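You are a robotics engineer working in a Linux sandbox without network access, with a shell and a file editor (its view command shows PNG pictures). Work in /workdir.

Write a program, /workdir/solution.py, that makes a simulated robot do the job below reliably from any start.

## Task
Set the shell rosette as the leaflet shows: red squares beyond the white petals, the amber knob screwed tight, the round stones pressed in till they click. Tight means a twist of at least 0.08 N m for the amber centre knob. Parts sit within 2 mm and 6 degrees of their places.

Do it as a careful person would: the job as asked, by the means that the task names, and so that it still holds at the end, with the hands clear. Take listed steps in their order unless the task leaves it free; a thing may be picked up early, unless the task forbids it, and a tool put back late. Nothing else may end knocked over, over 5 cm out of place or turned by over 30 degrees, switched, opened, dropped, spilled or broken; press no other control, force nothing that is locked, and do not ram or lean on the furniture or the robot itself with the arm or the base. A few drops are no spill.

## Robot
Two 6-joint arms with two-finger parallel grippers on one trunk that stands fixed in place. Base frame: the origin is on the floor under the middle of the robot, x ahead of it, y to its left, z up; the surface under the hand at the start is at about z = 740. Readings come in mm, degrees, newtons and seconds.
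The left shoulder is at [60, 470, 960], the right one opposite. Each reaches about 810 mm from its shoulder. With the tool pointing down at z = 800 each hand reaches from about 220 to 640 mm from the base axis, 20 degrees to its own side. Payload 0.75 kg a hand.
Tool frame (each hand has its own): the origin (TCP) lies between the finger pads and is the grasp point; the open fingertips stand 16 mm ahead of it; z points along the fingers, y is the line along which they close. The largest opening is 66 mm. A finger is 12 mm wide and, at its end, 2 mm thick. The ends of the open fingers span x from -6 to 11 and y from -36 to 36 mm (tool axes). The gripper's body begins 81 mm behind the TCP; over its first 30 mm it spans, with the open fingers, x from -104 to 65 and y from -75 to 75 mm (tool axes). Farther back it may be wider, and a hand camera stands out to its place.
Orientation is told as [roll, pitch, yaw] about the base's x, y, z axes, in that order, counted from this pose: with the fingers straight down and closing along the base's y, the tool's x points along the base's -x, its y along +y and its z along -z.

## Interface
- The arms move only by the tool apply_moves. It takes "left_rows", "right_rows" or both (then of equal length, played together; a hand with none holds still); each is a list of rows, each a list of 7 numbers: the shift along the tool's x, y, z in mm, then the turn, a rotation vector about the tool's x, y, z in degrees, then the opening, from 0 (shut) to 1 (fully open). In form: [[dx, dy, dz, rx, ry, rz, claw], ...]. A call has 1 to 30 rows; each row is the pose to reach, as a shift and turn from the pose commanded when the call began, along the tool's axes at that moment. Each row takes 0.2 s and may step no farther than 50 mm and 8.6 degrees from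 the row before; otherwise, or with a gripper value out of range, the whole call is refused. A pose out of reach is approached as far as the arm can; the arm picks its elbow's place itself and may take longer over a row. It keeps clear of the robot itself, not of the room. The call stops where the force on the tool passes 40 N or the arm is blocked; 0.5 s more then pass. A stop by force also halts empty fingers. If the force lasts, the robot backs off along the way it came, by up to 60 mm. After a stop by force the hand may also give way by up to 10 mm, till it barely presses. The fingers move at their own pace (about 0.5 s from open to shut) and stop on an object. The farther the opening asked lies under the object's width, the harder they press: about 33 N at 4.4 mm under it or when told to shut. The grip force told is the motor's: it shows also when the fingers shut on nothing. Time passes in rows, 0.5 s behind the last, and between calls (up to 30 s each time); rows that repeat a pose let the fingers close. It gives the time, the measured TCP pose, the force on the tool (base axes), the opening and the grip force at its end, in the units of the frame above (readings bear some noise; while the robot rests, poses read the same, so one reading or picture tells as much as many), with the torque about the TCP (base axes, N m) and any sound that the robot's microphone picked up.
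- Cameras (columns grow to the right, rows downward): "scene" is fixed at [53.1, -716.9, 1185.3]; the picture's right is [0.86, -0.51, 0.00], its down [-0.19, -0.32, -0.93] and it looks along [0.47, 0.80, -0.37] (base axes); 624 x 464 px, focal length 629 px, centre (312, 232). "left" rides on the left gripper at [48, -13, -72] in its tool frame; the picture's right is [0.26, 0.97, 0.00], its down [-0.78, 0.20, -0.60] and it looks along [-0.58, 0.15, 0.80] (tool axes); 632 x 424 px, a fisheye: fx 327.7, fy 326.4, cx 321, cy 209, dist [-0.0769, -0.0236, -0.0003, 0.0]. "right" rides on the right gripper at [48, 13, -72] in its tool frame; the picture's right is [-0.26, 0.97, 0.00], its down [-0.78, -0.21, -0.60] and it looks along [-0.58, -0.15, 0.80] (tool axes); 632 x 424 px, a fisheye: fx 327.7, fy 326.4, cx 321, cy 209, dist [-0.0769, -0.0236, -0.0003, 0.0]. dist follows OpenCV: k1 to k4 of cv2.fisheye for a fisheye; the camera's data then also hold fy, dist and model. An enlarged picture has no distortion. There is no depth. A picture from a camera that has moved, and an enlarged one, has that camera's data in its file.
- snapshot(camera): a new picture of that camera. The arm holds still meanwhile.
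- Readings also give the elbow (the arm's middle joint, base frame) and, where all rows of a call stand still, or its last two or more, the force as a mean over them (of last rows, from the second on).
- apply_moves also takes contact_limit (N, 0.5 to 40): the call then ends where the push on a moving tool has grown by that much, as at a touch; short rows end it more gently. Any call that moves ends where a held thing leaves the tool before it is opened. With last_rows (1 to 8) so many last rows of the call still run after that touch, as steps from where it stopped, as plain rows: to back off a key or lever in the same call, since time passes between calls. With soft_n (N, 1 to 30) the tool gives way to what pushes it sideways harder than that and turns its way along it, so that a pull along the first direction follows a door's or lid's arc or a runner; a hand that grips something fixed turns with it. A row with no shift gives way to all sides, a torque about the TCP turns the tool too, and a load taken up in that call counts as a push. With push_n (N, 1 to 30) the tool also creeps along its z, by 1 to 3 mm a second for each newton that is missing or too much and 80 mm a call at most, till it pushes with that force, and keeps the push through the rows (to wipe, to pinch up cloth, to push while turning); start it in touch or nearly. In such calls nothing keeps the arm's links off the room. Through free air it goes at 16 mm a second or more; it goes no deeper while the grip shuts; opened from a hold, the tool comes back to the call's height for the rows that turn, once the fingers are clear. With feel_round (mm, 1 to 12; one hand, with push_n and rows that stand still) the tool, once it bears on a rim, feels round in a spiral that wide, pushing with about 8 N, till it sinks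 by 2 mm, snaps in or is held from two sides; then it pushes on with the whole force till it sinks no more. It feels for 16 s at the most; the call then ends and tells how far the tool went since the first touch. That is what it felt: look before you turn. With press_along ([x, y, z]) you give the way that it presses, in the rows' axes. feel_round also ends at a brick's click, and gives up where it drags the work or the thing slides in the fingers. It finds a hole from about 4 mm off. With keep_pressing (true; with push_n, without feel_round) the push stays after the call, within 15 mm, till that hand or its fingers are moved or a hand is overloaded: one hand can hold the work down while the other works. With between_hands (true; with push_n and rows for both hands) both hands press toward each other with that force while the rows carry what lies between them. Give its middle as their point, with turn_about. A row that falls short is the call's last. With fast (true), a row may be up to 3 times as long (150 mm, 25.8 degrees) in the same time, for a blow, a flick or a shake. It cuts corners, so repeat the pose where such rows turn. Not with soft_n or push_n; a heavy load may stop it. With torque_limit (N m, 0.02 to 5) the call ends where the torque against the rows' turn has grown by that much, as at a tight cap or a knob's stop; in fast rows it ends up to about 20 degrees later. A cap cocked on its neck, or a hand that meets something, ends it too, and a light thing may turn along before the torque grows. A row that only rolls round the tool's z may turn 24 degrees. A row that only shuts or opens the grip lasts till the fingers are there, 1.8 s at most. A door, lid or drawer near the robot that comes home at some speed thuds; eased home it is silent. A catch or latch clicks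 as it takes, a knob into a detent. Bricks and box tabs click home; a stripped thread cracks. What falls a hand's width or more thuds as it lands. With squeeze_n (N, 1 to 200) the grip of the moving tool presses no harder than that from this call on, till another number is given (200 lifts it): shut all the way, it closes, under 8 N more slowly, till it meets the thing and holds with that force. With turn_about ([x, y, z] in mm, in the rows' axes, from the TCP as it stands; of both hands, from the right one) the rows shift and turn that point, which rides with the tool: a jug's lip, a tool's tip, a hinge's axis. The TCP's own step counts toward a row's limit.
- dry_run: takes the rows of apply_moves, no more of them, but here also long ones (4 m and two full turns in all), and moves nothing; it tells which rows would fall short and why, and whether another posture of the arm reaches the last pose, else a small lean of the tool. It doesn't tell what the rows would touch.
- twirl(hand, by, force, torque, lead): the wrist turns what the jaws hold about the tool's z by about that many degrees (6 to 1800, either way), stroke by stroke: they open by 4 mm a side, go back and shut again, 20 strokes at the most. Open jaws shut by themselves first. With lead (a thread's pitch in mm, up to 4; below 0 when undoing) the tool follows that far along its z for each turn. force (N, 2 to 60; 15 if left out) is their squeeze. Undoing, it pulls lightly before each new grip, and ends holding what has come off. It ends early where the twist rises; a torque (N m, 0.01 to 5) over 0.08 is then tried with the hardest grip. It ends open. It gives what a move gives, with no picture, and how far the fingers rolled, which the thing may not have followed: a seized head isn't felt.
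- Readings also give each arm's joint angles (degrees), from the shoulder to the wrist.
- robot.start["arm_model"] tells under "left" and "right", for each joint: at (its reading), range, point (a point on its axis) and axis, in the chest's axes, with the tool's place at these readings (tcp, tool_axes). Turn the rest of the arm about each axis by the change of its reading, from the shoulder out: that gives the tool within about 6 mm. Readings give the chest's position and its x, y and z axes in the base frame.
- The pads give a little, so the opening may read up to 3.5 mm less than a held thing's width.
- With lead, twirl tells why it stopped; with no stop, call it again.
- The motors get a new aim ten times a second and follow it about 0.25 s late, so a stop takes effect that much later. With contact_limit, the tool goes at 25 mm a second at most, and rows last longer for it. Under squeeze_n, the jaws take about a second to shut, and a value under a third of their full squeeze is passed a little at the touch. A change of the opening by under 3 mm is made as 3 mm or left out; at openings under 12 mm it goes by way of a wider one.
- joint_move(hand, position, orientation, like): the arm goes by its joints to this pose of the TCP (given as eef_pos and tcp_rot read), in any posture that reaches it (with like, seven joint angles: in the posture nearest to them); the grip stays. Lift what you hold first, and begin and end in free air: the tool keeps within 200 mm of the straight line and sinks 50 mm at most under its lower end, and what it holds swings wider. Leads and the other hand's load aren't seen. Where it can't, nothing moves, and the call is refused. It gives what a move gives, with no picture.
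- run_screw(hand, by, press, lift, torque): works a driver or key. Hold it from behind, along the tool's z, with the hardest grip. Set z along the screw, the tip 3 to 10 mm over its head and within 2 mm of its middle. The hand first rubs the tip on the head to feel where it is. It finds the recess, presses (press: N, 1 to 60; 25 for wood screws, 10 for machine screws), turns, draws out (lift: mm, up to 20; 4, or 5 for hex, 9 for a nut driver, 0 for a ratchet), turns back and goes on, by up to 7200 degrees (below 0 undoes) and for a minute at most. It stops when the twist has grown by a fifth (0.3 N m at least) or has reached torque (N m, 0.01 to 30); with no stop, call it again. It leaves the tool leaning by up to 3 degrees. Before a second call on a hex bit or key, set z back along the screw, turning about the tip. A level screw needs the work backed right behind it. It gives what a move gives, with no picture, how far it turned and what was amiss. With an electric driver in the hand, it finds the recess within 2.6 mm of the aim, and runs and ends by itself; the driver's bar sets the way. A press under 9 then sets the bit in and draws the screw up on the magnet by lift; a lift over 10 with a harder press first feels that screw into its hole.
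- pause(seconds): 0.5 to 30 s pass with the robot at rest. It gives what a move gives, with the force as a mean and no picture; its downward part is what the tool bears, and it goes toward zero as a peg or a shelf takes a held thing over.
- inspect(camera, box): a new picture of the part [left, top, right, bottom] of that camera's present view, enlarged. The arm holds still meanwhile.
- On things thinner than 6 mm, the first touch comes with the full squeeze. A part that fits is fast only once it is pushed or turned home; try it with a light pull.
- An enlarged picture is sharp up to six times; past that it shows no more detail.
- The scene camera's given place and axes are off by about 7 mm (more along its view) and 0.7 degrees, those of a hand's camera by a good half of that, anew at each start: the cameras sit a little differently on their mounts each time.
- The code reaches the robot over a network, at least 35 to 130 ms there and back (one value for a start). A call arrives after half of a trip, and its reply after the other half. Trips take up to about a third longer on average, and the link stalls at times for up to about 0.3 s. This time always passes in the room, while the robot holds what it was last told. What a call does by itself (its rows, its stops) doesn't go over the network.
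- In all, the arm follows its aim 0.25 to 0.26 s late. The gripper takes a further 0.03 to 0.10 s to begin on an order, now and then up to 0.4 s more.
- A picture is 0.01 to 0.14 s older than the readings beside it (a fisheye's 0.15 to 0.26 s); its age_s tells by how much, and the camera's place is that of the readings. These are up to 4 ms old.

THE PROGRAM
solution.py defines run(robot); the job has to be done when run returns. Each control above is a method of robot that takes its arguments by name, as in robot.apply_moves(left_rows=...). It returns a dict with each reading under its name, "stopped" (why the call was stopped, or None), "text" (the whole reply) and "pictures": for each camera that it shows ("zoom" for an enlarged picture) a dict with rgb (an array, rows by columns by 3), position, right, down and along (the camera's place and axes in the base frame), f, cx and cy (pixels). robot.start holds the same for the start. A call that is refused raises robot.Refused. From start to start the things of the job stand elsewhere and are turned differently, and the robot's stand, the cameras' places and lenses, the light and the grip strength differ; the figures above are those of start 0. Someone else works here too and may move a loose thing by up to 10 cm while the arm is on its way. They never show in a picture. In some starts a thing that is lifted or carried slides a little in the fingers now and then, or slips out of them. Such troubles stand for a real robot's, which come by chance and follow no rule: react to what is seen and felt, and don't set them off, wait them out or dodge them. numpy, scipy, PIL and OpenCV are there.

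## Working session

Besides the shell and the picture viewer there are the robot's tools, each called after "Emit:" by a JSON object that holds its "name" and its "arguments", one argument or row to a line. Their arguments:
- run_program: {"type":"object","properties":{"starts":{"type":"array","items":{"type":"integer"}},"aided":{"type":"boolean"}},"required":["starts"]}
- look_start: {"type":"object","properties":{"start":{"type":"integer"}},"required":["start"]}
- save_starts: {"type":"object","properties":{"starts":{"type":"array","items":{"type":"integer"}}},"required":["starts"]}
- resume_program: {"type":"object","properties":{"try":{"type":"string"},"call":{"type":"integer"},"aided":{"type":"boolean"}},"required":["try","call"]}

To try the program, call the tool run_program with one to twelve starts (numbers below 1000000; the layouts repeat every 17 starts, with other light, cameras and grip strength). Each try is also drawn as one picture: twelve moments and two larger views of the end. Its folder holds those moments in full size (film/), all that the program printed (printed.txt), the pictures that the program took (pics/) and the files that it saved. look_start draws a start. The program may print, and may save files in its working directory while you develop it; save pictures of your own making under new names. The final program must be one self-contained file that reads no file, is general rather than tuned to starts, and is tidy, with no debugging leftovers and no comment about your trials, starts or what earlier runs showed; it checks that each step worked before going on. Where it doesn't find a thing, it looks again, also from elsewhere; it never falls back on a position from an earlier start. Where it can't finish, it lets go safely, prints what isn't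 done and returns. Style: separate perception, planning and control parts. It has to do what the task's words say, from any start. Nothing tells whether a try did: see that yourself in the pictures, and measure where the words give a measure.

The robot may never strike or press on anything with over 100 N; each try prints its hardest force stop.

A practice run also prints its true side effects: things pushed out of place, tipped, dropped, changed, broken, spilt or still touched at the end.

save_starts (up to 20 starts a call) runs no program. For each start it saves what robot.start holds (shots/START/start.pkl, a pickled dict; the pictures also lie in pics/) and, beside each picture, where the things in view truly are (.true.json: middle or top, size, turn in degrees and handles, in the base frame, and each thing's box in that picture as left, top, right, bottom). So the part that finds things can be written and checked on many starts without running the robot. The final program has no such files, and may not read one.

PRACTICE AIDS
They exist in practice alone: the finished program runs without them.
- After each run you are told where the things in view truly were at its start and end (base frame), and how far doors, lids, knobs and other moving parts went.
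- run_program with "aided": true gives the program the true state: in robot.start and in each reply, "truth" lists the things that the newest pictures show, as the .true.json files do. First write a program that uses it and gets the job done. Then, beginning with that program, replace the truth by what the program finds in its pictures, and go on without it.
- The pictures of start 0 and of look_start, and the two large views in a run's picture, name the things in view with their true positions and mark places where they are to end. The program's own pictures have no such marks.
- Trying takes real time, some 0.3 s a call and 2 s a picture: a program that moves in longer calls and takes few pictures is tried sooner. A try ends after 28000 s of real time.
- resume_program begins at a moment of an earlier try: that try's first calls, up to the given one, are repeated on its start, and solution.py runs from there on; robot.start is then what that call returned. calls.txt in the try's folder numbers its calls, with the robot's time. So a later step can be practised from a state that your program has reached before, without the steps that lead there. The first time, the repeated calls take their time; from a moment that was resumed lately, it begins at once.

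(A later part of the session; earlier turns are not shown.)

```bash
cd /workdir; cat src/c_plaque.py src/d_parts.py
```

```text
from b_models import *
# ======================================================================================
# Perception: pictures, the plaque, and the calibration of the arms against it
# ======================================================================================


def sample(image, pixels):
    """The image's values at an array of pixel places."""
    places = pixels.reshape(-1, pixels.shape[-2], 2).astype(np.float32)
    values = cv2.remap(image, places, None, cv2.INTER_LINEAR, borderMode=cv2.BORDER_REPLICATE)
    return values.reshape(pixels.shape[:-1] + image.shape[2:])


def tint(rgb, mat):
    """Red and blue against green, and brightness, all as logarithms relative to the mat's colour."""
    level = np.log((rgb + 10) / (mat + 10))
    return level[..., 0] - level[..., 1], level[..., 2] - level[..., 1], level[..., 1]


def camera_pose(picture):
    """The pose that the robot's readings give a picture's camera."""
    left, _, right = np.linalg.svd(np.array([picture[key] for key in ("right", "down", "along")]).T)
    return frame(left @ right, picture["position"])


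class View:
    """An undistorted picture from a hand camera, with the arm's readings at that moment."""

    def __init__(self, picture, arm):
        self.rgb = picture["rgb"].astype(np.float32)
        self.focal, self.centre = picture["f"], np.array([picture["cx"], picture["cy"]])
        self.size = np.array(self.rgb.shape[1::-1])
        self.arm, self.gap, self.read = arm, arm.gap(), arm.read()
        self.refresh()

    def refresh(self):
        """Takes over what is now known of the arm: its errors, and the mat's colour in its camera."""
        arm = self.arm
        self.tool = arm.pose_at(self.read + arm.errors[:6])
        self.pose = self.tool @ arm.eye
        self.fingers = self.mask(put(inv(arm.eye), (piece + EY * self.gap / 2) * [1, side, 1])
                                 for side in (-1, 1) for piece in FINGER_PIECES)
        self.mat = arm.mat
        if self.mat is not None:
            colours = self.rgb[::8, ::8].reshape(-1, 3)
            red, blue, light = tint(colours, self.mat)
            plain = (np.hypot(red, blue) < 0.06) & (np.abs(light) < 0.5)
            if plain.mean() > 0.1:
                self.mat = np.median(colours[plain], 0)

    def mask(self, bodies):
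        """What convex bodies, given by their corners in the camera's frame, cover of the picture."""
        mask = np.zeros(self.rgb.shape[:2], np.uint8)
        for corners in bodies:
            cv2.fillConvexPoly(mask, cv2.convexHull(np.clip(self.pixels(corners), -2e4, 2e4).astype(np.int32)), 255)
        return mask

    def behind_fingers(self, pixels):
        return sample(self.fingers, pixels) > 0

    def pixels(self, local):
        """Pixel places of points given in the camera's frame."""
        return self.centre + self.focal * local[..., :2] / np.maximum(local[..., 2:], 1e-3)

    def project(self, points):
        return self.pixels(put(inv(self.pose), points))

    def rays(self, pixels):
        local = np.concatenate([(pixels - self.centre) / self.focal, np.ones_like(pixels[..., :1])], -1)
        return unit(local @ self.pose[:3, :3].T)

    def on_level(self, pixels, height):
        """Where the pixels' rays meet a level plane."""
        rays = self.rays(pixels)
        return self.pose[:3, 3] + rays * (height - self.pose[2, 3]) / np.minimum(rays[..., 2:], -1e-3)

    def shows(self, pixels, margin=2):
        return ((pixels > margin) & (pixels < self.size - 1 - margin)).all(-1)

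    def colours_at(self, points):
        """The colours of base frame points; not a number where they aren't well seen."""
        local = put(inv(self.pose), points)
        pixels = self.pixels(local)
        seen = self.shows(pixels) & ~self.behind_fingers(pixels) & (local[..., 2] > 30)
        seen &= self.pose[2, 3] - points[..., 2] > 0.45 * norm(local)
        return np.where(seen[..., None], sample(self.rgb, pixels), np.nan)


def goldness(view):
    gold = np.clip(view.rgb[..., 1] - 0.5 * view.rgb[..., 2], 0, None) + 20
    return cv2.GaussianBlur(gold, (0, 0), 0.7)


def search_plaque(view, guess, reach, turns, scales):
    """Rough pose of the plaque in the camera's frame, by matching the rims' pattern near a guess."""
    span = np.arange(-110 - reach, 110 + reach, 0.5)
    x, y = np.meshgrid(span, span)
    pixels = view.pixels(put(guess, np.stack([x, y, 0 * x], -1)))
    disc = cv2.getStructuringElement(cv2.MORPH_ELLIPSE, (15, 15))
    ridges = cv2.morphologyEx(sample(np.log(goldness(view)), pixels), cv2.MORPH_TOPHAT, disc)
    ridges = (np.clip(ridges, 0, 0.6) * view.shows(pixels) * ~view.behind_fingers(pixels)).astype(np.float32)
    ridges = cv2.resize(ridges, None, fx=0.5, fy=0.5, interpolation=cv2.INTER_AREA)
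    ridges = cv2.GaussianBlur(ridges, (0, 0), 1.3) - cv2.GaussianBlur(ridges, (0, 0), 6)
    middle, best = RIM - 0.8 * RIM_NORMALS, (-np.inf, None)
    for turn, scale in itertools.product(turns, scales):
        pattern = scale * middle @ about(2, turn).T
        stencil = np.zeros((220, 220), np.float32)
        stencil[tuple(np.round(pattern[:, 1::-1] + 110).astype(int).T)] = 1
        _, score, _, place = cv2.minMaxLoc(cv2.matchTemplate(ridges, stencil, cv2.TM_CCORR))
        if score > best[0]:
            best = score, pattern + np.r_[np.array(place) - reach + 0.25, 0], turn, np.array(place) - reach
    local = put(guess, best[1])
    seen = view.shows(view.pixels(local)) & (local[:, 2] > 20)
    if seen.sum() < 30:
        return None
    camera, rays = inv(guess @ frame(about(2, best[2]), np.r_[best[3], 0])), unit(local[seen])

    def misses(change):
        points = put(inv(nudged(camera, change)), middle[seen])
        return np.r_[np.cross(points, rays).ravel(), 2 * change[3:5]]

    return inv(nudged(camera, optimize.least_squares(misses, np.zeros(6)).x))


def edge_peaks(slopes, steps):
    """Place and height of the highest value in each row, and whether it lies inside the row."""
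    rows, peak = np.arange(len(slopes)), slopes[:, 1:-1].argmax(1) + 1
    before, top, after = (slopes[rows, peak + k] for k in (-1, 0, 1))
    fine = np.clip(0.5 * (before - after) / np.minimum(before - 2 * top + after, -1e-6), -1, 1)
    return steps[peak] + fine * (steps[1] - steps[0]), top, (peak > 1) & (peak < len(steps) - 2)


def trace_plaque(view, guess, covers, level):
    """Exact pose of the plaque in the camera's frame from the rims' edges, or None.

    Covers are the corners, in the camera's frame, of bodies that may hide some of the rims. Where
    the guess is known to lie level, a few rims are enough.
    """
    gold, camera, hidden = goldness(view), inv(guess), view.fingers | view.mask(covers)
    for reach in (4, 3, 2.2, 1.6, 1.2, 1.0):
        steps = np.linspace(-reach, reach, 41)
        pitch = steps[1] - steps[0]
        local = put(inv(camera), RIM[:, None] + RIM_NORMALS[:, None] * steps[:, None])
        pixels = view.pixels(local)
        seen = view.shows(pixels).all(1) & (local[:, 0, 2] > 20) & ~sample(hidden, pixels[:, 10:31]).any(1)
        values = sample(gold, pixels)
        slopes = -ndimage.gaussian_filter1d(values, max(1, 0.25 / pitch), axis=1, order=1) / pitch
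        place, height, inside = edge_peaks(slopes, steps)
        found = seen & inside & (height > 0.2 * values.mean(1))
        if found.sum() < 20:
            return None
        points, normals = RIM[found], RIM_NORMALS[found]
        rays = put(inv(camera), points + normals * place[found, None])

        def misses(change):
            moved = nudged(camera, change)
            turned = rays @ moved[:3, :3].T
            hits = moved[:3, 3] - turned * (moved[2, 3] / turned[:, 2:])
            leaning = np.degrees(moved[:2, :3] @ guess[:3, 2])
            return np.r_[((hits - points) * normals).sum(1), 0.01 * change, 0.2 * level * leaning]

        fit = optimize.least_squares(misses, np.zeros(6), loss="cauchy", f_scale=reach / 6, max_nfev=12)
        camera = nudged(camera, fit.x)
    agreeing = (np.abs(fit.fun[:len(points)]) < max(0.3, 0.6 * camera[2, 3] / view.focal)).sum()
    needed = np.clip(0.6 * seen.sum(), 28 if level else 60, 60)
    return inv(camera) if agreeing > max(needed, 0.45 * seen.sum()) else None


def flat_pose(pose, height):
    """The pose laid level at a height."""
    return frame(about(2, heading(pose[:3, 0])), np.r_[pose[:2, 3], height])


def calibrate(arms, sightings):
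    """Fits each arm's joint errors, camera mount and stand; gives the median misfit.

    A sighting is an arm, its joint readings and the plaque's pose as its camera saw it. The plaque
    lies level, and sightings close in time agree about it unless it was moved between them. Edges
    of the fingertips, where an arm has seen them, tie its camera to its tool.
    """
    spread = np.r_[1.5, 0.5, 0.5, 4, 1.5, 3, 4, 4, 6, 0.5, 0.5, 0.5, 1, 1, 2]
    owners = np.array([arms.index(sighting[0]) for sighting in sightings])
    readings, seen = (np.array([sighting[k] for sighting in sightings]) for k in (1, 2))

    def misses(values, softness):
        plaques, rows = np.zeros_like(seen), []
        for k, (arm, errors) in enumerate(zip(arms, values.reshape(len(arms), -1))):
            eye, own = nudged(arm.mount, errors[6:12]), owners == k
            tools = shifted(arm.kinematics.pose(readings[own] + errors[:6]), errors[12:])
            plaques[own] = tools @ eye @ seen[own]
            points, normals = arm.finger_edges
            rows.append(0.6 * (put(inv(eye), points) * normals).sum(1, keepdims=True))
        rows += [plaques[:, 2, 3:] - RIM_Z, 150 * plaques[:, :2, 2]]
        for lag in (1, 2, 3):
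            rows.append(((plaques[lag:] - plaques[:-lag])[:, :2, ::3] * [80, 0.5]).reshape(-1, 4))
        sizes = [norm(row)[:, None] / softness + 1e-9 for row in rows]
        softened = [(row * np.sqrt(np.log1p(size ** 2)) / size).ravel() for row, size in zip(rows, sizes)]
        return np.concatenate([0.3 * values / np.tile(spread, len(arms)), *softened])

    values = np.concatenate([arm.errors for arm in arms])
    for softness in (6, 2, 0.7):
        fit = optimize.least_squares(misses, values, args=(softness,), max_nfev=15)
        values = fit.x
    for arm, errors in zip(arms, values.reshape(len(arms), -1)):
        arm.errors = errors
    return np.median(np.abs(fit.fun[len(values):]))
from c_plaque import *
# ======================================================================================
# Perception: the parts, by their colours and their outlines
# ======================================================================================

TINTS = {"white": (-0.07, 0.16), "pink": (0.34, 0.27), "red": (0.93, 0.08),
         "blue": (-0.34, 0.77), "teal": (-0.77, 0.16), "amber": (0.2, -0.8)}
WIDE_REACHES, SHADE = (4, 2.5, 1.6, 1.0, 0.7, 0.7), 0.5
RESTING, LOOSE = np.diag([0, 0, 0.4, 4, 4, 0]), np.diag([0.003] * 3 + [1e-4] * 3)


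def ramp(values, low, high):
    return np.clip((values - low) / (high - low), 0, 1)


def likeness(rgb, mat, colour):
    """How surely each pixel has the colour of a part, from 0 to 1."""
    red, blue, light = tint(rgb, mat)
    if colour == "white":
        return ramp(light, 0.1, 0.35) * ramp(blue, 0.02, 0.1) * ramp(-np.abs(red + 0.06), -0.2, -0.12)
    a, b = TINTS[colour]
    along, across = (red * a + blue * b) / (a * a + b * b), (blue * a - red * b) / (a * a + b * b)
    spread = 0.75 if colour == "amber" else 0.4
    return (ramp(along, 0.35, 0.6) * ramp(spread - np.abs(across) / np.maximum(along, 0.1), -0.1, 0.1)
            * ramp(light + np.maximum(red, blue), -1.2, -0.8))


def silhouette(view, points, count):
    """Evenly spaced places on the outline of a convex body: its points, their pixels, the normals."""
    pixels = view.project(points)
    ring = cv2.convexHull(pixels.astype(np.float32), returnPoints=False)[:, 0]
    after = np.roll(ring, -1)
    sides = pixels[after] - pixels[ring]
    ends = np.cumsum(norm(sides))
    stations = (np.arange(count) + 0.5) * ends[-1] / count
    side = np.searchsorted(ends, stations)
    share = 1 - ((ends[side] - stations) / norm(sides[side]))[:, None]
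    places = points[ring[side]] * (1 - share) + points[after[side]] * share
    return places, view.project(places), unit(sides[side][:, ::-1] * [1, -1])


def tangent_planes(view, pixels, normals):
    """Outward normals of the planes through the camera and lines in its picture."""
    local = np.c_[normals * view.focal, -(normals * (pixels - view.centre)).sum(1)]
    return unit(local) @ view.pose[:3, :3].T


def trace_edges(view, points, colour, reach, count=64, floor=0):
    """Looks for the sharp edge of a body within reach of where its outline is expected.

    Gives the outline's points, the planes that the edges lie in, and how clear each edge is
    (below zero where it is hidden, or lower than the floor).
    """
    places, pixels, normals = silhouette(view, points, count)
    scale = view.focal / max(put(inv(view.pose), places)[:, 2].mean(), 30)
    pitch = max(0.7, reach * scale / 24)
    half = int(np.ceil((reach * scale + 4) / pitch))
    steps = np.arange(-half, half + 1) * pitch
    lines = pixels[:, None] + normals[:, None] * steps[:, None]
    beside = normals[:, None, ::-1] * [1, -1] * max(1.0, 0.15 * scale)
    colours = np.mean([sample(view.rgb, lines + k * beside) for k in (-2, -1, 0, 1, 2)], 0)
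    slopes = norm(ndimage.gaussian_filter1d(np.log(colours + 30), max(1, 1.0 / pitch), axis=1, order=1))
    slopes = np.sqrt(slopes / pitch + 1e-6)
    if colour:
        alike = likeness(colours, view.mat, colour) * pitch / scale
        beyond = np.cumsum(alike[:, ::-1], 1)[:, ::-1]
        slopes = slopes * np.exp(-np.maximum(beyond - 1.5 / scale, 0) / 0.8)
    place, height, inside = edge_peaks(slopes * np.exp(-0.35 * (steps / steps[-1]) ** 2), steps)
    clear = ramp(height, 0.06, 0.14) * inside
    core = lines[:, np.abs(steps) <= 0.7 * scale + 2]
    hidden = ~view.shows(core).all(1) | (places[:, 2] < floor)
    if colour:
        hidden |= view.behind_fingers(core).any(1)
        hidden |= view.behind_fingers((pixels + normals * place[:, None])[:, None])[:, 0]
    return places, tangent_planes(view, pixels + normals * place[:, None], normals), np.where(hidden, -1, clear)


def align(poses, terms, prior, softness):
    """One robust step that brings a body's points onto their planes; gives its poses and the misses.

    Each picture has a term and a pose. As a camera's place is never quite right, the further poses
    may shift a little against the first one. The prior is a pose and a stiffness about it.
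    """
    points, normals, levels, weights = (np.concatenate(values) for values in zip(*terms))
    owners = np.repeat(np.arange(len(terms)), [len(term[0]) for term in terms])
    misses = (points * normals).sum(1) - levels
    slopes = np.hstack([normals, np.radians(np.cross(points - poses[owners, :3, 3], normals)),
                        *(normals * (owners == k)[:, None] for k in range(1, len(terms)))])
    slips = (poses[1:, :3, 3] - poses[0, :3, 3]).ravel()
    stiffness = np.diag(np.r_[[1e-3] * 3, [2e-4] * 3, [0.3] * len(slips)])
    stiffness[:6, :6] += prior[1]
    pull, change = np.r_[prior[1] @ offset(poses[0], prior[0]), -0.3 * slips], np.zeros(len(stiffness))
    for _ in range(4):
        trust = np.maximum(weights, 0) / (1 + ((misses + slopes @ change) / softness) ** 2)
        change = np.linalg.solve(slopes.T * trust @ slopes + stiffness, pull - slopes.T @ (trust * misses))
    change /= max(1, np.abs(change).max() / 25)
    places = poses[:, :3, 3] + change[:3] + np.r_[0, 0, 0, change[6:]].reshape(-1, 3)
    return frame(rot(change[3:6]) @ poses[:, :3, :3], places), misses + slopes @ change


def fit_edges(views, corners, colour, pose, prior, reaches=(2.5, 1.6, 1.0, 0.7, 0.7), floor=0):
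    """Refines a part's pose on its edges; also gives the share of its outline that agrees."""
    poses = np.array([pose] * len(views))
    for reach in reaches:
        terms = []
        for view, pose in zip(views, poses):
            places, normals, clear = trace_edges(view, put(pose, corners), colour, reach, floor=floor)
            terms.append((places, normals, normals @ view.pose[:3, 3], clear))
        poses, misses = align(poses, terms, prior, reach / 4)
    clear = np.concatenate([term[3] for term in terms])
    agreeing = (np.maximum(clear, 0) * np.exp(-(misses / 0.2) ** 2)).sum()
    return poses[0], agreeing / max((clear >= 0).sum(), 24 * len(views))


def colour_patch(view, colour, place, radius):
    """The outline in pixels of the patch of a colour that lies nearest to a place, or None."""
    middle = view.project(place)
    span = radius * view.focal / max(put(inv(view.pose), place)[2], 20)
    stride = max(1, int(span / 80))
    axes = [np.arange(max(0, int(m - span)), min(size, int(m + span)), stride) for m, size in zip(middle, view.size)]
    if min(map(len, axes)) < 5:
        return None
    pixels = np.stack(np.meshgrid(*axes), -1)
    colours, free = sample(view.rgb, pixels), ~view.behind_fingers(pixels)
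    shade = np.clip(np.median(colours[free, 1]) / view.mat[1], SHADE, 1.1) if free.any() else 1
    mask = (likeness(colours, shade * view.mat, colour) > 0.4) & free
    grain = max(2, int(span / stride / radius * (4 if colour == "amber" else 1)))
    mask = cv2.morphologyEx(mask.astype(np.uint8), cv2.MORPH_CLOSE, np.ones((3, 3), np.uint8))
    mask = ndimage.binary_opening(ndimage.binary_fill_holes(mask), np.ones((grain, grain)))
    labels, count = ndimage.label(mask)
    patches = [pixels[labels == k + 1] for k in range(count)]
    patches = [p for p in patches if len(p) * (stride * radius / span) ** 2 > 50]
    if not patches:
        return None
    return cv2.convexHull(min(patches, key=lambda p: norm(p.mean(0) - middle)).astype(np.float32))[:, 0]


def patch_planes(views, colour, place, radius):
    """Planes that touch a part's colour patches from all round, and how far the part must reach each."""
    normals, found = about(2, np.arange(0, 360, 11.25))[:, :2, 0], []
    for view in views:
        patch = colour_patch(view, colour, place, radius)
        if patch is None:
            return None
        pixels = patch[(normals @ patch.T).argmax(1)]
        outside = pixels[:, None] + normals[:, None] * np.array([2, 5, 9])[:, None]
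        free = view.shows(outside).all(1) & ~view.behind_fingers(outside).any(1)
        planes = tangent_planes(view, pixels, normals)
        found.append((planes, planes @ view.pose[:3, 3] + 0.3, free * (0.15 if colour == "white" else 0.5)))
    return [np.concatenate(values) for values in zip(*found)]


def fit_patches(planes, corners, pose, prior, rounds=7):
    """Rough pose of a part from the planes round its colour patches, and the mean misfit."""
    normals, levels, snug = planes
    for _ in range(rounds):
        placed = put(pose, corners)
        points = placed[(normals @ placed.T).argmax(1)]
        weights = np.where((points * normals).sum(1) < levels, 1, snug)
        (pose,), misses = align(pose[None], [(points, normals, levels, weights)], prior, 1.5)
    return pose, np.mean(weights * np.log1p(misses ** 2))


def best_fits(views, planes, shape, colour, starts, stiffness, count, floor):
    """Edge fits from those of the starting poses that go best with the colour patches."""
    rough = [(*fit_patches(planes, shape.corners, start, (start, stiffness)), start) for start in starts]
    tried, fits = [], []
    for pose, _, start in sorted(rough, key=lambda fit: fit[1]):
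        if len(tried) < count and all(shape.apart(pose, other) > 1.5 for other in tried):
            tried.append(pose)
            fits.append(fit_edges(views, shape.corners, colour, pose, (start, stiffness), WIDE_REACHES, floor))
    return fits


def sole_evidence(view, shape, pose):
    """From -1 to 1: whether the crisp rim of the flat sole shows where this pose would have it."""
    sight = view.pose[:3, 3] - pose[:3, 3]
    if unit(sight) @ pose[:3, 2] > -0.3 or shape is KNOB:
        return 0
    places, pixels, normals = silhouette(view, put(pose, shape.corners[shape.corners[:, 2] == 0]), 240)
    lines = pixels[:, None] + normals[:, None] * np.linspace(-1.2, 1.2, 49)[:, None] * view.focal / norm(sight)
    colours = ndimage.uniform_filter1d(np.log(sample(view.rgb, lines) + 30), 10, axis=0, mode="wrap")
    fine, coarse = (ndimage.gaussian_filter1d(colours, width, axis=1, order=1) for width in (1.5, 4.5))
    facing = (unit(places - pose[:3, 3]) - pose[:3, 2]) @ unit(sight)
    crisp = norm(fine - coarse)[facing > min(0.7, np.median(facing)), 16:33].max(1)
    return 2 * ramp(np.percentile(crisp, 30), 0.005, 0.015) - 1


def locate_part(views, colour, place, levels, floor):
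    """The pose of a loose part, the share of its outline that agrees, and its lead over other attitudes.

    It may rest in any of its ways on one of the given levels, or lean on something. What lies
    lower than the floor may be hidden.
    """
    shape, fits, starts = SHAPES[colour], [], []
    planes = patch_planes(views, colour, place, 35)
    if planes is None:
        return None, 0, 0
    for level, (way, rest) in itertools.product(levels, enumerate(shape.rests)):
        turns = np.arange(0, 360 / shape.folds if way < 2 else 360, 30 if shape is SQUARE and way < 2 else 45)
        starts += [frame(about(2, turns), np.r_[place[:2], level]) @ rest]
        fits += best_fits(views, planes, shape, colour, starts[-1], RESTING, 3, floor)
    if max(share for _, share in fits) < 0.75:
        leaning = best_fits(views, planes, shape, colour, np.vstack(starts[:len(shape.rests)]), LOOSE, 8, floor)
        fits += [(pose, share - 0.1) for pose, share in leaning if shape.lean(pose) > 7 or not levels]
    scores = np.array([share + 0.15 * np.mean([sole_evidence(view, shape, pose) for view in views])
                       for pose, share in fits])
    pose, share = fits[scores.argmax()]
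    rivals = [angle_between(other[2, :3], shape.twins[:, :3, :3] @ pose[2, :3]).min() > 20 for other, _ in fits]
    return shape.upheld(pose), share, scores.max() - scores[rivals].max(initial=0)


def refit_part(view, colour, guess, stiffness, floor=0):
    """The pose of a part that should lie near a guess, and the share of its outline that agrees."""
    shape, prior = SHAPES[colour], (guess, stiffness)
    fits = [fit_edges([view], shape.corners, colour, guess, prior, floor=floor)]
    if fits[0][1] < 0.65:
        planes = patch_planes([view], colour, put(guess, shape.middle), 30)
        if planes is None:
            pose, share = fit_edges([view], shape.corners, colour, guess, prior, WIDE_REACHES, floor)
            return pose, share - 0.2
        rough = fit_patches(planes, shape.corners, guess, prior)[0]
        fits += [fit_edges([view], shape.corners, colour, start, prior, WIDE_REACHES, floor) for start in (guess, rough)]
    return max(fits, key=lambda fit: fit[1])


def shows_colour(view, colour, pose):
    """Whether a part's colour shows on most of its top, were it at this pose."""
    shape = SHAPES[colour]
    colours = view.colours_at(put(pose, shape.corners[shape.corners[:, 2] > shape.height - 1.5]))
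    return np.mean(likeness(np.nan_to_num(colours), SHADE * view.mat, colour) > 0.4) > 0.4


def sits_well(view, colour, seat):
    """Whether a stone lies level in its setting; only a square has room enough to lie turned in it."""
    shape = SHAPES[colour]
    pose, share = refit_part(view, colour, seat, np.diag([0.1, 0.1, 0.1, 0.02, 0.02, 0.02]), seat[2, 3] + 6.5)
    change = offset(seat, pose)
    trace("seat", colour, change, share, seat)
    return (share > 0.3 and norm(change[:2]) < 1.8 and change[2] < 2.8 and norm(change[3:5]) < 5
            and (shape is not SQUARE or abs(change[5]) < 5) and shows_colour(view, colour, seat))


def knob_height(view, plaque):
    """How high over the plaque's face the knob stands on the stud; None if it doesn't."""
    guesses = [plaque @ frame(place=(height - RIM_HEIGHT) * EZ) for height in (1, 5.5)]
    stiffness = np.diag([0.3, 0.3, 0.01, 1, 1, 4])
    pose, share = max((refit_part(view, "amber", guess, stiffness, plaque[2, 3]) for guess in guesses), key=lambda fit: fit[1])
    place = (inv(plaque) @ pose)[:3, 3] + RIM_HEIGHT * EZ
    trace("knob", place, share)
    return place[2] if share > 0.3 and norm(place[:2]) < 2.5 else None


def finger_edges(view):
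    """Points on the fingertips' outlines, and the planes in the camera's frame that they are seen in."""
    shift = np.zeros(3)
    for reach in (3, 1.5, 0.8):
        fingers = [(FINGER_END + EY * view.gap / 2) * [1, side, 1] + shift for side in (-1, 1)]
        traces = [trace_edges(view, put(view.tool, finger), None, reach, 90) for finger in fingers]
        places, normals, clear = (np.concatenate(values) for values in zip(*traces))
        points = put(inv(view.tool), places) - shift
        found = (clear > 0.5) & (points[:, 2] > -5)
        term = places[found], normals[found], normals[found] @ view.pose[:3, 3], clear[found]
        rigid = view.tool, np.diag([0.05] * 3 + [1e3] * 3)
        shift = shift + (inv(view.tool) @ align(view.tool[None], [term], rigid, reach / 4)[0])[0, :3, 3]
    return points[found], normals[found] @ view.pose[:3, :3]


def mat_colour(views, plaque):
    """The colour of the mat, from a ring round the near side of the plaque."""
    radius, angle = grid([120, 130, 140], np.arange(80, 280, 5))
    ring = plaque[:3, 3] * [1, 1, 0] + MAT_Z * EZ + radius[:, None] * about(2, angle)[..., 0]
    colours = np.vstack([view.colours_at(ring) for view in views])
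    colours = colours[colours[:, 0] > 1.2 * colours[:, 2]]
    return np.median(colours, 0)


def chart(views):
    """The table from above: a grid of places, and the median tint that the views give each."""
    x, y = np.meshgrid(np.arange(150, 950, 2.0), np.arange(-560, 560, 2.0), indexing="ij")
    places = np.stack([x, y, np.full_like(x, MAT_Z)], -1)
    tints = np.sort([np.stack(tint(view.colours_at(places), view.mat), -1).astype(np.float16) for view in views], 0)
    middle = (~np.isnan(tints)).sum(0, keepdims=True) // 2
    return places, np.nan_to_num(np.take_along_axis(tints, middle, 0)[0].astype(np.float32), nan=-1)


def find_mat(places, tints, plaque):
    """The mat's pose and half sizes: the patch of its colour that the plaque lies on."""
    plain = (norm(tints[..., :2]) < 0.09) & (np.abs(tints[..., 2]) < 0.6)
    distance = norm(places[..., :2] - plaque[:2, 3])
    labels, _ = ndimage.label(ndimage.binary_opening(plain & (distance > PLAQUE_RADIUS), np.ones((9, 9))))
    near = np.bincount(labels[(labels > 0) & (distance < 170)]).argmax()
    middle, size, turn = cv2.minAreaRect(places[labels == near][:, :2].astype(np.float32))
    quarter = round(turn / 90)
    return frame(about(2, turn - 90 * quarter), np.r_[middle, MAT_Z]), np.roll(size, quarter) / 2 + 1


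def find_leaflet(places, tints, mat, half):
    """Pose and half width of the leaflet's foot: the first step up in brightness behind the mat."""
    depth = put(inv(mat), places)[..., 0] - half[0]
    light = ndimage.uniform_filter(tints[..., 2], 3)
    rise = np.roll(light, -2, 0) - np.roll(light, 3, 0)
    steps = (rise > 0.22) & (np.roll(light, -2, 0) > -0.1) & (depth > 20) & (depth < 200) & (np.roll(light, 4, 0) > -0.9)
    columns = np.flatnonzero(steps.any(0))
    feet = places[steps.argmax(0)[columns], columns]
    best = np.zeros(len(feet), bool)
    for a, b in itertools.combinations(feet[::6], 2):
        if abs(b[0] - a[0]) < 0.4 * abs(b[1] - a[1]):
            best = max(best, np.abs(np.cross(feet - a, unit(b - a))[:, 2]) < 4, key=np.sum)
    line = max(np.split(feet[best], np.flatnonzero(np.diff(feet[best, 1]) > 25) + 1), key=len)
    if len(line) < 80:
        return mat @ frame(place=[half[0] + 35, 0, TABLE_Z - MAT_Z]), half[1]
    slope, start = np.polyfit(line[:, 1], line[:, 0], 1)
    middle, seen = (line[0, 1] + line[-1, 1]) / 2, np.ptp(line[:, 1]) / 2
    pose = frame(about(2, -np.degrees(np.arctan(slope))), [start + slope * middle - 5, middle, TABLE_Z])
    return pose, max(seen, 2 * LEAFLET_HALF - seen)


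def spot_parts(view, plaque):
    """Colour, rough place and worth of every patch in a picture that could be a part."""
    spots = []
    for colour in TINTS:
        mask = (likeness(cv2.blur(view.rgb, (2, 2)), view.mat, colour) > 0.45) & (view.fingers == 0)
        mask = cv2.morphologyEx(mask.astype(np.uint8), cv2.MORPH_CLOSE, np.ones((3, 3), np.uint8))
        grain = int(max(2, (6 if colour == "amber" else 3) * view.focal / (view.pose[2, 3] - MAT_Z) / 1.2))
        mask = cv2.morphologyEx(mask, cv2.MORPH_OPEN, np.ones((grain, grain), np.uint8))
        _, _, boxes, middles = cv2.connectedComponentsWithStats(mask)
        for box, middle in zip(boxes[1:], middles[1:]):
            place = view.on_level(middle, RIM_Z + SHAPES[colour].middle[2] - 2)
            if norm((place - plaque[:3, 3])[:2]) > PLAQUE_RADIUS:
                place = view.on_level(middle, MAT_Z + SHAPES[colour].middle[2] + 1)
            local, ray = put(inv(view.pose), place), view.rays(middle)
            area = box[4] * (local[2] / view.focal) ** 2 * local[2] / norm(local)
            least, most = (300, 1800) if colour == "amber" else (130, 1500)
            if least < area < most and -ray[2] > 0.4 and box[4] > 0.3 * box[2] * box[3]:
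                spots.append((colour, place, ray[2] ** 4 * min(area / least, 2.5)))
    return spots
```

```bash
cd /workdir; cat src/e_planning.py
```

```text
from d_parts import *
# ======================================================================================
# Planning: the bench, free room, routes and viewpoints
# ======================================================================================


class Part:
    """A part on the bench: roughly placed at first, with a full pose once it is measured."""

    def __init__(self, colour, place):
        self.colour, self.shape = colour, SHAPES[colour]
        self.place, self.pose, self.seat = np.array(place), None, None
        self.held, self.fast, self.stranded = False, False, False
        self.tries, self.doubts, self.presses = 0, 0, 0

    def __str__(self):
        return f"the {self.colour} {self.shape.name}"

    def lies_at(self, pose):
        self.pose, self.place = pose, put(pose, self.shape.middle)


class Bench:
    """All that is known about the things on the table."""

    STAND_FRONT, STAND_TOP = 165.0, 845.0

    def __init__(self):
        self.plaque = frame(place=[520, 30, RIM_Z])
        self.mat, self.mat_half = frame(place=[480, 30, MAT_Z]), np.array([200.0, 400.0])
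        self.leaflet, self.leaflet_half = frame(place=[630, 30, TABLE_Z]), 500.0
        self.charted, self.home = False, None
        self.parts, self.phantoms, self.lost = [], [], []

    def lose(self, part):
        """Strikes a part off the list, and notes where to look for it."""
        self.parts.remove(part)
        self.lost.append(part.place)

    def move_plaque(self, pose):
        self.plaque = pose
        for part in self.parts:
            if part.seat is not None:
                part.lies_at(pose @ part.seat)

    def loose(self, *colours):
        """The known parts that aren't set yet, of the given colours or of any."""
        return [part for part in self.parts if part.seat is None and part.colour in (colours or SHAPES)]

    def free_seats(self, colour):
        taken = [part.seat[:3, 3] for part in self.parts if part.seat is not None]
        return [seat for seat in seats(colour) if all(norm(seat[:3, 3] - place) > 5 for place in taken)]

    def levels(self, place):
        """The heights that a part near this place may rest on."""
        edge, brim = self.off_mat(place), self.off_plaque(place)
        return [MAT_Z] * int(edge < 20 and brim > -15) + [TABLE_Z] * int(edge > -20) + [RIM_Z - RIM_HEIGHT] * int(brim < 10)

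    def floor(self, place):
        """The height up to which the settings' rims may hide a part near this place."""
        return (RIM_Z + 1.5) * (self.off_plaque(place) < -15)

    def off_mat(self, points):
        return (np.abs(put(inv(self.mat), points)[..., :2]) - self.mat_half).max(-1)

    def off_plaque(self, points):
        return norm(points[..., :2] - self.plaque[:2, 3]) - PLAQUE_RADIUS

    def off_leaflet(self, points):
        local, slope = put(inv(self.leaflet), points), np.radians(LEAFLET_SLOPE)
        front = local[..., 2] * np.cos(slope) - local[..., 0] * np.sin(slope)
        return np.maximum(front, np.maximum(np.abs(local[..., 1]) - self.leaflet_half, local[..., 2] - LEAFLET_HEIGHT))

    def off_ground(self, points):
        """Distance of points from the table, the mat and the plaque."""
        z = points[..., 2]
        return np.minimum(z - TABLE_Z, np.minimum(np.maximum(z - MAT_Z, self.off_mat(points)),
                                                  np.maximum(z - RIM_Z, self.off_plaque(points))))

    def off_furniture(self, points):
        stand = np.maximum(points[..., 0] - self.STAND_FRONT, points[..., 2] - self.STAND_TOP)
        return np.minimum(stand, self.off_leaflet(points))

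    def off_parts(self, points, but=None):
        """Distance of points from the parts; those well above them all count as far."""
        distance = np.full(points.shape[:-1], 999.0)
        low = points[..., 2] < RIM_Z + 70
        near, least = points[low], distance[low]
        for part in self.parts:
            if part is not but and not part.held:
                rough = norm(near - part.place) - part.shape.radius
                close = rough < 10
                if part.pose is not None and close.any():
                    rough[close] = part.shape.distance(put(inv(part.pose), near[close]))
                least = np.minimum(least, rough)
        distance[low] = least
        return distance

    def room(self, tools, points, but=None, margins=0):
        """For each tool pose, how far the given points of the hand stay from everything."""
        placed = points @ np.swapaxes(tools[..., :3, :3], -1, -2) + tools[..., None, :3, 3]
        around = np.minimum(self.off_ground(placed), self.off_furniture(placed) - 8)
        return (np.minimum(around, self.off_parts(placed, but)) - margins).min(-1)


def tool_axes(yaw, tilt=0, lean=0):
    return about(2, yaw) @ DOWN @ about(1, tilt) @ about(0, lean)


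def strain(arm, joints):
    """What a posture costs: it is endless out of reach, and grows near the limits."""
    slack = arm.kinematics.slack(joints)
    cost = 2 * np.exp(-slack / 4) + (joints[..., 3] / 70) ** 2 + (joints[..., 5] / 200) ** 2
    return np.where(slack > 0, cost + 2 * np.exp((12 - joints[..., 4]) / 8), np.inf)


def route(bench, arm, goal, points, margin):
    """Joint places from where the arm is to the goal, raised wherever the hand needs more room."""
    start = arm.joints()
    count = int(np.clip(np.abs((goal - start) * [3, 3, 2, 1, 1, 0.6]).max() / 5, 2, 40)) + 1
    level = arm.pose_at(np.linspace(start, goal, count))
    room = bench.room(level, points)
    lifts = np.zeros(count)
    need = min(margin, max(room[0], room[-1]) + 0.5 * np.ptp(level[:, :3, 3], axis=0).max())
    for _ in range(30):
        tight = room < need - 0.5
        if not tight.any():
            break
        lifts[tight] += 6
        room[tight] = bench.room(shifted(level[tight], lifts[tight, None] * EZ), points)
    lifts = ndimage.maximum_filter1d(lifts, 3)
    path = arm.joints_for(shifted(level, lifts[:, None] * EZ))
    return list(path[int(lifts[0] == 0):]) + [goal] * int(lifts[-1] > 0)


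def viewpoints(bench, arm, target, distances, margin, least_steep):
    """Postures that put a target above the fingertips in the picture: joints, sight lines, costs."""
    yaw, tilt, lean, distance = grid(np.arange(-180, 180, 20), np.arange(-45, 31, 15), [-25, 0, 25], distances)
    axes, sight = tool_axes(yaw, tilt, lean), arm.eye[:3, :3] @ about(0, 16)[:, 2]
    tools = frame(axes, target - (axes @ (arm.eye[:3, 3] + distance[:, None] * sight)[..., None])[..., 0])
    joints, lines = arm.joints_for(tools), axes @ sight
    costs = strain(arm, joints)
    good = (costs < 3) & (-lines[:, 2] > least_steep)
    good[good] = bench.room(tools[good], hand_points(FULL_GAP)) > margin
    travel = norm((joints - arm.joints()) * [1, 1, 1, 1, 1, 0.7])
    return joints[good], lines[good], (0.3 * costs + travel / 150)[good]


# ======================================================================================
# Planning: grasps, and chains of them that bring a part to a seat
# ======================================================================================


SPARE, KNOB_ASIDE, MAT_HOLD, STATION_REACH, PICK_REACH = 10.0, 1.0, 90.0, 578.0, 650.0


class Grasps:
    """The ways to hold one kind of part: tool poses in its frame, widths and costs.

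    Seating grasps come from above and keep the fingertips over the rims. The others go all round
    the part; they serve to carry it about and to turn it over. For a part that lies askew, given
    its pose, there are rough grasps instead.
    """

    def __init__(self, shape, askew=None):
        if askew is None:
            rows = [(0, pitch, True) for pitch in ([0] if shape is KNOB else range(-30, 31, 10))]
            rows += itertools.product([0, 90] if shape is PETAL else [0], range(-180, 180, 10), [False])
            table = [self.grasp(shape, *row, flip) for row in rows for flip in (0, 180)]
        else:
            rows = itertools.product(range(0, 360, 15), range(-30, 31, 15), (4, 1, -2))
            table = [self.rough_grasp(shape, askew, *row) for row in rows]
        self.tools, self.widths, self.costs, self.seating = (np.array(values) for values in zip(*table))

    @staticmethod
    def rough_grasp(shape, pose, yaw, tilt, depth):
        """A grasp with level fingers across a part that lies askew."""
        axes = pose[:3, :3].T @ tool_axes(yaw, tilt)
        extent = (shape.corners - shape.middle) @ axes[:, 1]
        spot = shape.middle + axes[:, 1] * (extent.max() + extent.min()) / 2 - depth * pose[2, :3]
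        cost = np.ptp(extent) / 3 + (tilt / 30) ** 2 - depth / 4
        return frame(axes, spot - axes @ TIP), np.ceil(np.ptp(extent)), cost, False

    @staticmethod
    def grasp(shape, turn, pitch, seating, flip):
        axes = about(2, turn) @ about(1, pitch) @ about(2, flip) @ DOWN
        extent = shape.corners @ axes[:, 1]
        touches = np.array([shape.corners[np.abs(extent - end) < 0.01].mean(0) for end in (extent.min(), extent.max())])
        anchor, spot = TIP.copy(), np.r_[touches.mean(0)[:2], shape.waist]
        if not seating:
            spot += axes[:, 2] * (0.28 * shape.waist + np.ptp(touches @ axes[:, 2]) / 2)
        elif shape is KNOB:
            anchor[0], spot[2] = KNOB_ASIDE, RIM_HEIGHT + 3
        else:
            aside = np.clip(-7 * axes[2, 0], -2.5, 2.5) * (shape is not SQUARE)
            anchor[0] += aside
            spot[2] = RIM_HEIGHT + 0.8 + (5 - abs(aside)) * abs(axes[2, 0])
        cost = (pitch / 28) ** 2 if seating else 0.3 + (turn > 0)
        return frame(axes, spot - axes @ anchor), round(np.ptp(extent), 1), cost, seating


GRASPS = {shape: Grasps(shape) for shape in (PETAL, ROUND, SQUARE, KNOB)}


def grasp_costs(bench, arm, part, tools, widths, least_room=0.8, most_lean=5):
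    """What it costs to have the opened fingers round a part at these tool poses; endless if it can't be."""
    lean = np.degrees(np.arcsin(np.abs(tools[..., 2, 1])))
    costs, widths = np.full(lean.shape, np.inf), np.broadcast_to(widths, lean.shape)
    good = (lean < most_lean) & (tools[..., 2, 2] < -0.67)
    costs[good] = strain(arm, arm.joints_for(tools[good])) + (lean[good] / 14) ** 2
    for width in np.unique(widths):
        good = (costs < 6) & (widths == width)
        points = hand_points(width + SPARE)
        room = bench.room(tools[good], points, part, 0.05 * (TIP[2] - points[:, 2]))
        costs[good] += np.where(room > least_room, 0.7 * np.exp(np.minimum(least_room - room, 0) / 1.5), np.inf)
    return np.where(costs < 6, costs, np.inf)


def centring(shape, grasp):
    """How far a part is off the middle between the fingers, which push it there as they close."""
    extent = put(inv(grasp), shape.corners)[:, 1]
    return (extent.max() + extent.min()) / 2


def knob_grip(bench, arm, roll):
    """The upright tool's pose for turning the knob on its stud, with the wrist at a given angle."""
    spot = bench.plaque[:3, 3] + (11 - RIM_HEIGHT) * EZ
    joints = arm.joints_for(frame(DOWN, spot + TIP[2] * EZ))
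    axes = arm.pose_at(np.r_[joints[:5], roll])[:3, :3]
    return frame(axes, spot - axes @ [KNOB_ASIDE, 0, TIP[2]])


def free_spots(bench, arms, part, swept, count=24):
    """Well spread places on the mat where a part could be put down, off the plaque's coming way.

    Those that all the given arms reach come first, and lie closer together.
    """
    x, y = grid(*(np.arange(24 - half, half - 23, 8) for half in bench.mat_half))
    spots = put(bench.mat, np.c_[x, y, 0 * x])
    room = np.minimum(bench.off_parts(spots + 8 * EZ, part), swept_distance(bench, swept, spots) - 8)
    room = np.minimum(room - part.shape.radius, bench.off_furniture(spots) - 70)
    shared = np.all([within_reach(arm, spots) for arm in arms], 0)
    worth = np.where(room > 8, np.minimum(room, 40) - spots[:, 0] / 25 + 30 * shared, -np.inf)
    chosen = []
    while len(chosen) < count and np.isfinite(worth.max()):
        chosen.append(spots[worth.argmax()])
        worth[norm(spots - chosen[-1]) < np.where(shared & (len(chosen) < 8), 28, 45)] = -np.inf
    return np.array(chosen).reshape(-1, 3)


def within_reach(arm, places):
    return norm((places - arm.kinematics.shoulder)[..., :2]) < PICK_REACH


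def swept_distance(bench, shift, points):
    """Distance of points from all that the plaque passes over when it is shifted."""
    away = (points - bench.plaque[:3, 3])[..., :2]
    share = np.clip((away * shift[..., :2]).sum(-1) / (norm(shift) ** 2 + 1e-9), 0, 1)
    return norm(away - share[..., None] * shift[..., :2]) - PLAQUE_RADIUS


def eased(shape, rest, grasp):
    """The tool's pose for putting a part down in one of its ways of resting, and what that costs.

    Where the hand would have to lie too low, the part is let go a little tipped and falls the rest.
    """
    tool = rest @ grasp
    tilt = np.degrees(np.arctan2(tool[2, 0], -tool[2, 2]))
    tipping = np.clip(tilt, -41, 34) - tilt
    if abs(tipping) > (22 if rest[2, 2] > 0.9 else 16):
        return tool, np.inf
    return shape.resting(rot(tipping * tool[:3, 1]) @ rest[:3, :3]) @ grasp, abs(tipping) / 25


class Move:
    """One pick and place: the arm, the tool's pose in the part's frame, and where the part goes."""

    def __init__(self, arm, part, grasp, width):
        self.arm, self.part, self.grasp, self.width = arm, part, grasp, width
        self.seat = self.drop = None


def plan_move(bench, arms, part, free_seats, swept=np.zeros(3), roughly=False):
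    """The first move of the cheapest chain that brings a part to one of some seats, or None.

    The part may be put down on the mat on its way: to turn it over, or to pass it to the other
    hand. Without seats, it is only taken to a free spot.
    """
    shape = part.shape
    grasps = Grasps(shape, part.pose) if roughly else GRASPS[shape]
    twins = shape.twins[:1] if roughly else shape.twins

    def costs(tools, spare=0, **limits):
        return np.array([grasp_costs(bench, arm, part, tools, grasps.widths + spare, **limits) for arm in arms])

    picks = costs((part.pose @ twins)[:, None] @ grasps.tools, most_lean=22) + grasps.costs
    if not np.isfinite(picks).any():
        return None
    ends = (np.reshape(free_seats, (-1, 1, 4, 4)) @ twins).reshape(-1, 4, 4)
    seatings = costs((bench.plaque @ ends)[:, None] @ grasps.tools, -4, least_room=-2) + np.where(grasps.seating, 0, np.inf)
    finish = held = seatings.min(1, initial=np.inf)
    if (picks.min(1) + finish).min() > 4.5:
        spots = free_spots(bench, arms, part, swept)
        spots = spots[norm(spots - part.place) > 30 * roughly]
        rests = shape.resting(part.pose[:3, :3])[None] if roughly else shape.rests
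        yaws = np.arange(0, 360, 30)
        places = frame(about(2, yaws), spots[:, None, None])[..., None, :, :]
        easings = [[eased(shape, rest, grasp) for grasp in grasps.tools] for rest in rests]
        drop_tools, tippings = (np.array([[entry[k] for entry in row] for row in easings])[:, None] for k in (0, 1))
        drop_tools = places @ drop_tools
        drops = costs(drop_tools) + tippings + norm(spots - part.place)[:, None, None, None] / 400
        if len(ends):
            repicks = np.where(tippings > 0, np.inf, drops) + grasps.costs + 3
            for _ in range(4):
                lying = (repicks + held[:, None, None, None]).min((0, -1))
                for shift in range(0, len(yaws), max(1, len(yaws) // shape.folds)):
                    lying[:, :2] = np.minimum(lying[:, :2], np.roll(lying[:, :2], shift, -1))
                totals = drops + lying[..., None]
                held = np.minimum(finish, totals.min((1, 2, 3), initial=np.inf))
        else:
            totals, held = drops, drops.min((1, 2, 3), initial=np.inf)
    chains = picks + held[:, None]
    hand, twin, way = np.unravel_index(chains.argmin(), chains.shape)
    if not np.isfinite(chains.min()):
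        return None
    move = Move(arms[hand], part, twins[twin] @ grasps.tools[way], grasps.widths[way])
    if finish[hand, way] <= held[hand, way]:
        move.seat = ends[seatings[hand, :, way].argmin()] @ inv(twins[twin])
    else:
        options = totals[hand, ..., way]
        move.drop = drop_tools[..., way, :, :][np.unravel_index(options.argmin(), options.shape)]
    return move


def plan_station(bench, arms, parts):
    """The shift of the plaque that brings it into one arm's easy reach for the given parts.

    Parts beyond that arm's reach have to be passed to it, which can't be done with stranded ones.
    """
    x, y = grid(np.arange(-200, 101, 8), np.arange(-280, 281, 8))
    shifts = np.c_[x, y, 0 * x]
    places, length = bench.plaque[:3, 3] + shifts, norm(shifts)
    costs = np.where(length > 0, 1.2 + length / 120, 0)
    for part in bench.parts:
        if part.seat is None:
            costs += 1.3 * (swept_distance(bench, shifts, part.place) < part.shape.radius + 4) * (length > 0)
    costs[(bench.off_mat(places) > -MAT_HOLD) & (length > 0)] = np.inf
    costs[(bench.off_leaflet(places) < PLAQUE_RADIUS + 25) & (length > 0)] = np.inf
    options = []
    for arm in arms:
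        reach = norm((places - arm.kinematics.shoulder)[:, :2]) + 10 * (length > 0)
        passing = sum(1.3 * (not within_reach(arm, part.place))
                      + 20 * (part.stranded and part.place[1] * arm.side < 0) for part in parts)
        options.append(costs + passing + np.maximum(reach - STATION_REACH, 0))
    return shifts[np.min(options, 0).argmin()]


def plan_drag(bench, arms, shift, knob):
    """The arm and the tool's pose for dragging the plaque by its knob, or else by its stud; or None."""
    heights, width = ([10, 13, 15], 28) if knob else ([2.5], 6)
    yaw, tilt, height = grid(np.arange(0, 360, 7.5), np.arange(-40, 41, 5), heights)
    axes = tool_axes(yaw, tilt)
    anchors = TIP + np.clip(-7 * axes[:, 2, :1], -2.5, 2.5) * EX
    tools = frame(axes, bench.plaque[:3, 3] + (height[:, None] - RIM_HEIGHT) * EZ - (axes @ anchors[..., None])[..., 0])
    costs, start = np.array([(tilt / 30) ** 2 + height / 10] * len(arms)), bench.plaque
    for share in (0, 0.5, 1):
        bench.move_plaque(shifted(start, share * shift))
        costs += [grasp_costs(bench, arm, knob, shifted(tools, share * shift), width - 3 * bool(knob),
                              0.5 if knob else -4.2) / 2 for arm in arms]
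    bench.move_plaque(start)
    hand, best = np.unravel_index(costs.argmin(), costs.shape)
    return Move(arms[hand], knob, inv(start) @ tools[best], width) if np.isfinite(costs.min()) else None


def plan_touch(bench, arms, part, spot, stroke=np.zeros(3)):
    """The arm and the tool's pose that put the shut fingertips at a spot, with room for a stroke; or None."""
    yaw, tilt = grid(np.arange(0, 360, 15), np.arange(-35, 36, 2.5))
    axes, points = tool_axes(yaw, tilt), hand_points(0)
    anchors = TIP + np.clip(-12 * axes[:, 2, :1], -4, 4) * EX
    tools = frame(axes, spot - (axes @ anchors[..., None])[..., 0])
    free = bench.room(shifted(tools, stroke), points, part) > 2
    if stroke.any():
        free &= bench.room(tools, points) > 2
    costs = []
    for arm in arms:
        joints = arm.joints_for(tools)
        effort = np.maximum(strain(arm, joints), strain(arm, arm.joints_for(shifted(tools, stroke))))
        costs.append(np.where(free, effort + (tilt / 14) ** 2 + norm(joints - arm.joints()) / 150, np.inf))
    hand, best = np.unravel_index(np.argmin(costs), np.shape(costs))
    return Move(arms[hand], part, inv(part.pose) @ tools[best], 0) if np.isfinite(np.min(costs)) else None


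def plan_topple(bench, arms, part):
    """The touch, and the stroke, that tip a stone from its side onto its sole; the touch may be None."""
    shape, forward = part.shape, unit(part.pose[:3, 2] * [-1, -1, 0])
    heights = put(part.pose, shape.corners)[:, 2]
    landing, stroke = part.place + 17 * forward, (shape.height + 10) * forward
    room = min(bench.off_parts(landing[None], part)[0], bench.off_plaque(landing)) - shape.radius
    if room < 0 or abs(heights.min() - MAT_Z) > 4 or bench.off_mat(landing) > -14:
        return None, stroke
    spot = np.r_[(put(part.pose, [-3 * (shape is PETAL), 0, 0]) - stroke)[:2], MAT_Z + 0.7 * np.ptp(heights)]
    return plan_touch(bench, arms, part, spot, stroke), stroke


def plan_drop(bench, move):
    """The tool's pose for putting a held part down on a free spot, as level as it is now; or None."""
    arm, part = move.arm, move.part
    spots = free_spots(bench, [arm], part, np.zeros(3))
    lying = part.shape.resting((arm.pose() @ inv(move.grasp))[:3, :3])
    tools = frame(about(2, np.arange(0, 360, 15)), spots[:, None]) @ lying @ move.grasp
    costs = grasp_costs(bench, arm, part, tools, move.width, -3, 30) + norm(tools[..., :3, 3] - arm.pose()[:3, 3]) / 200
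    return tools[np.unravel_index(costs.argmin(), costs.shape)] if np.isfinite(costs).any() else None
```

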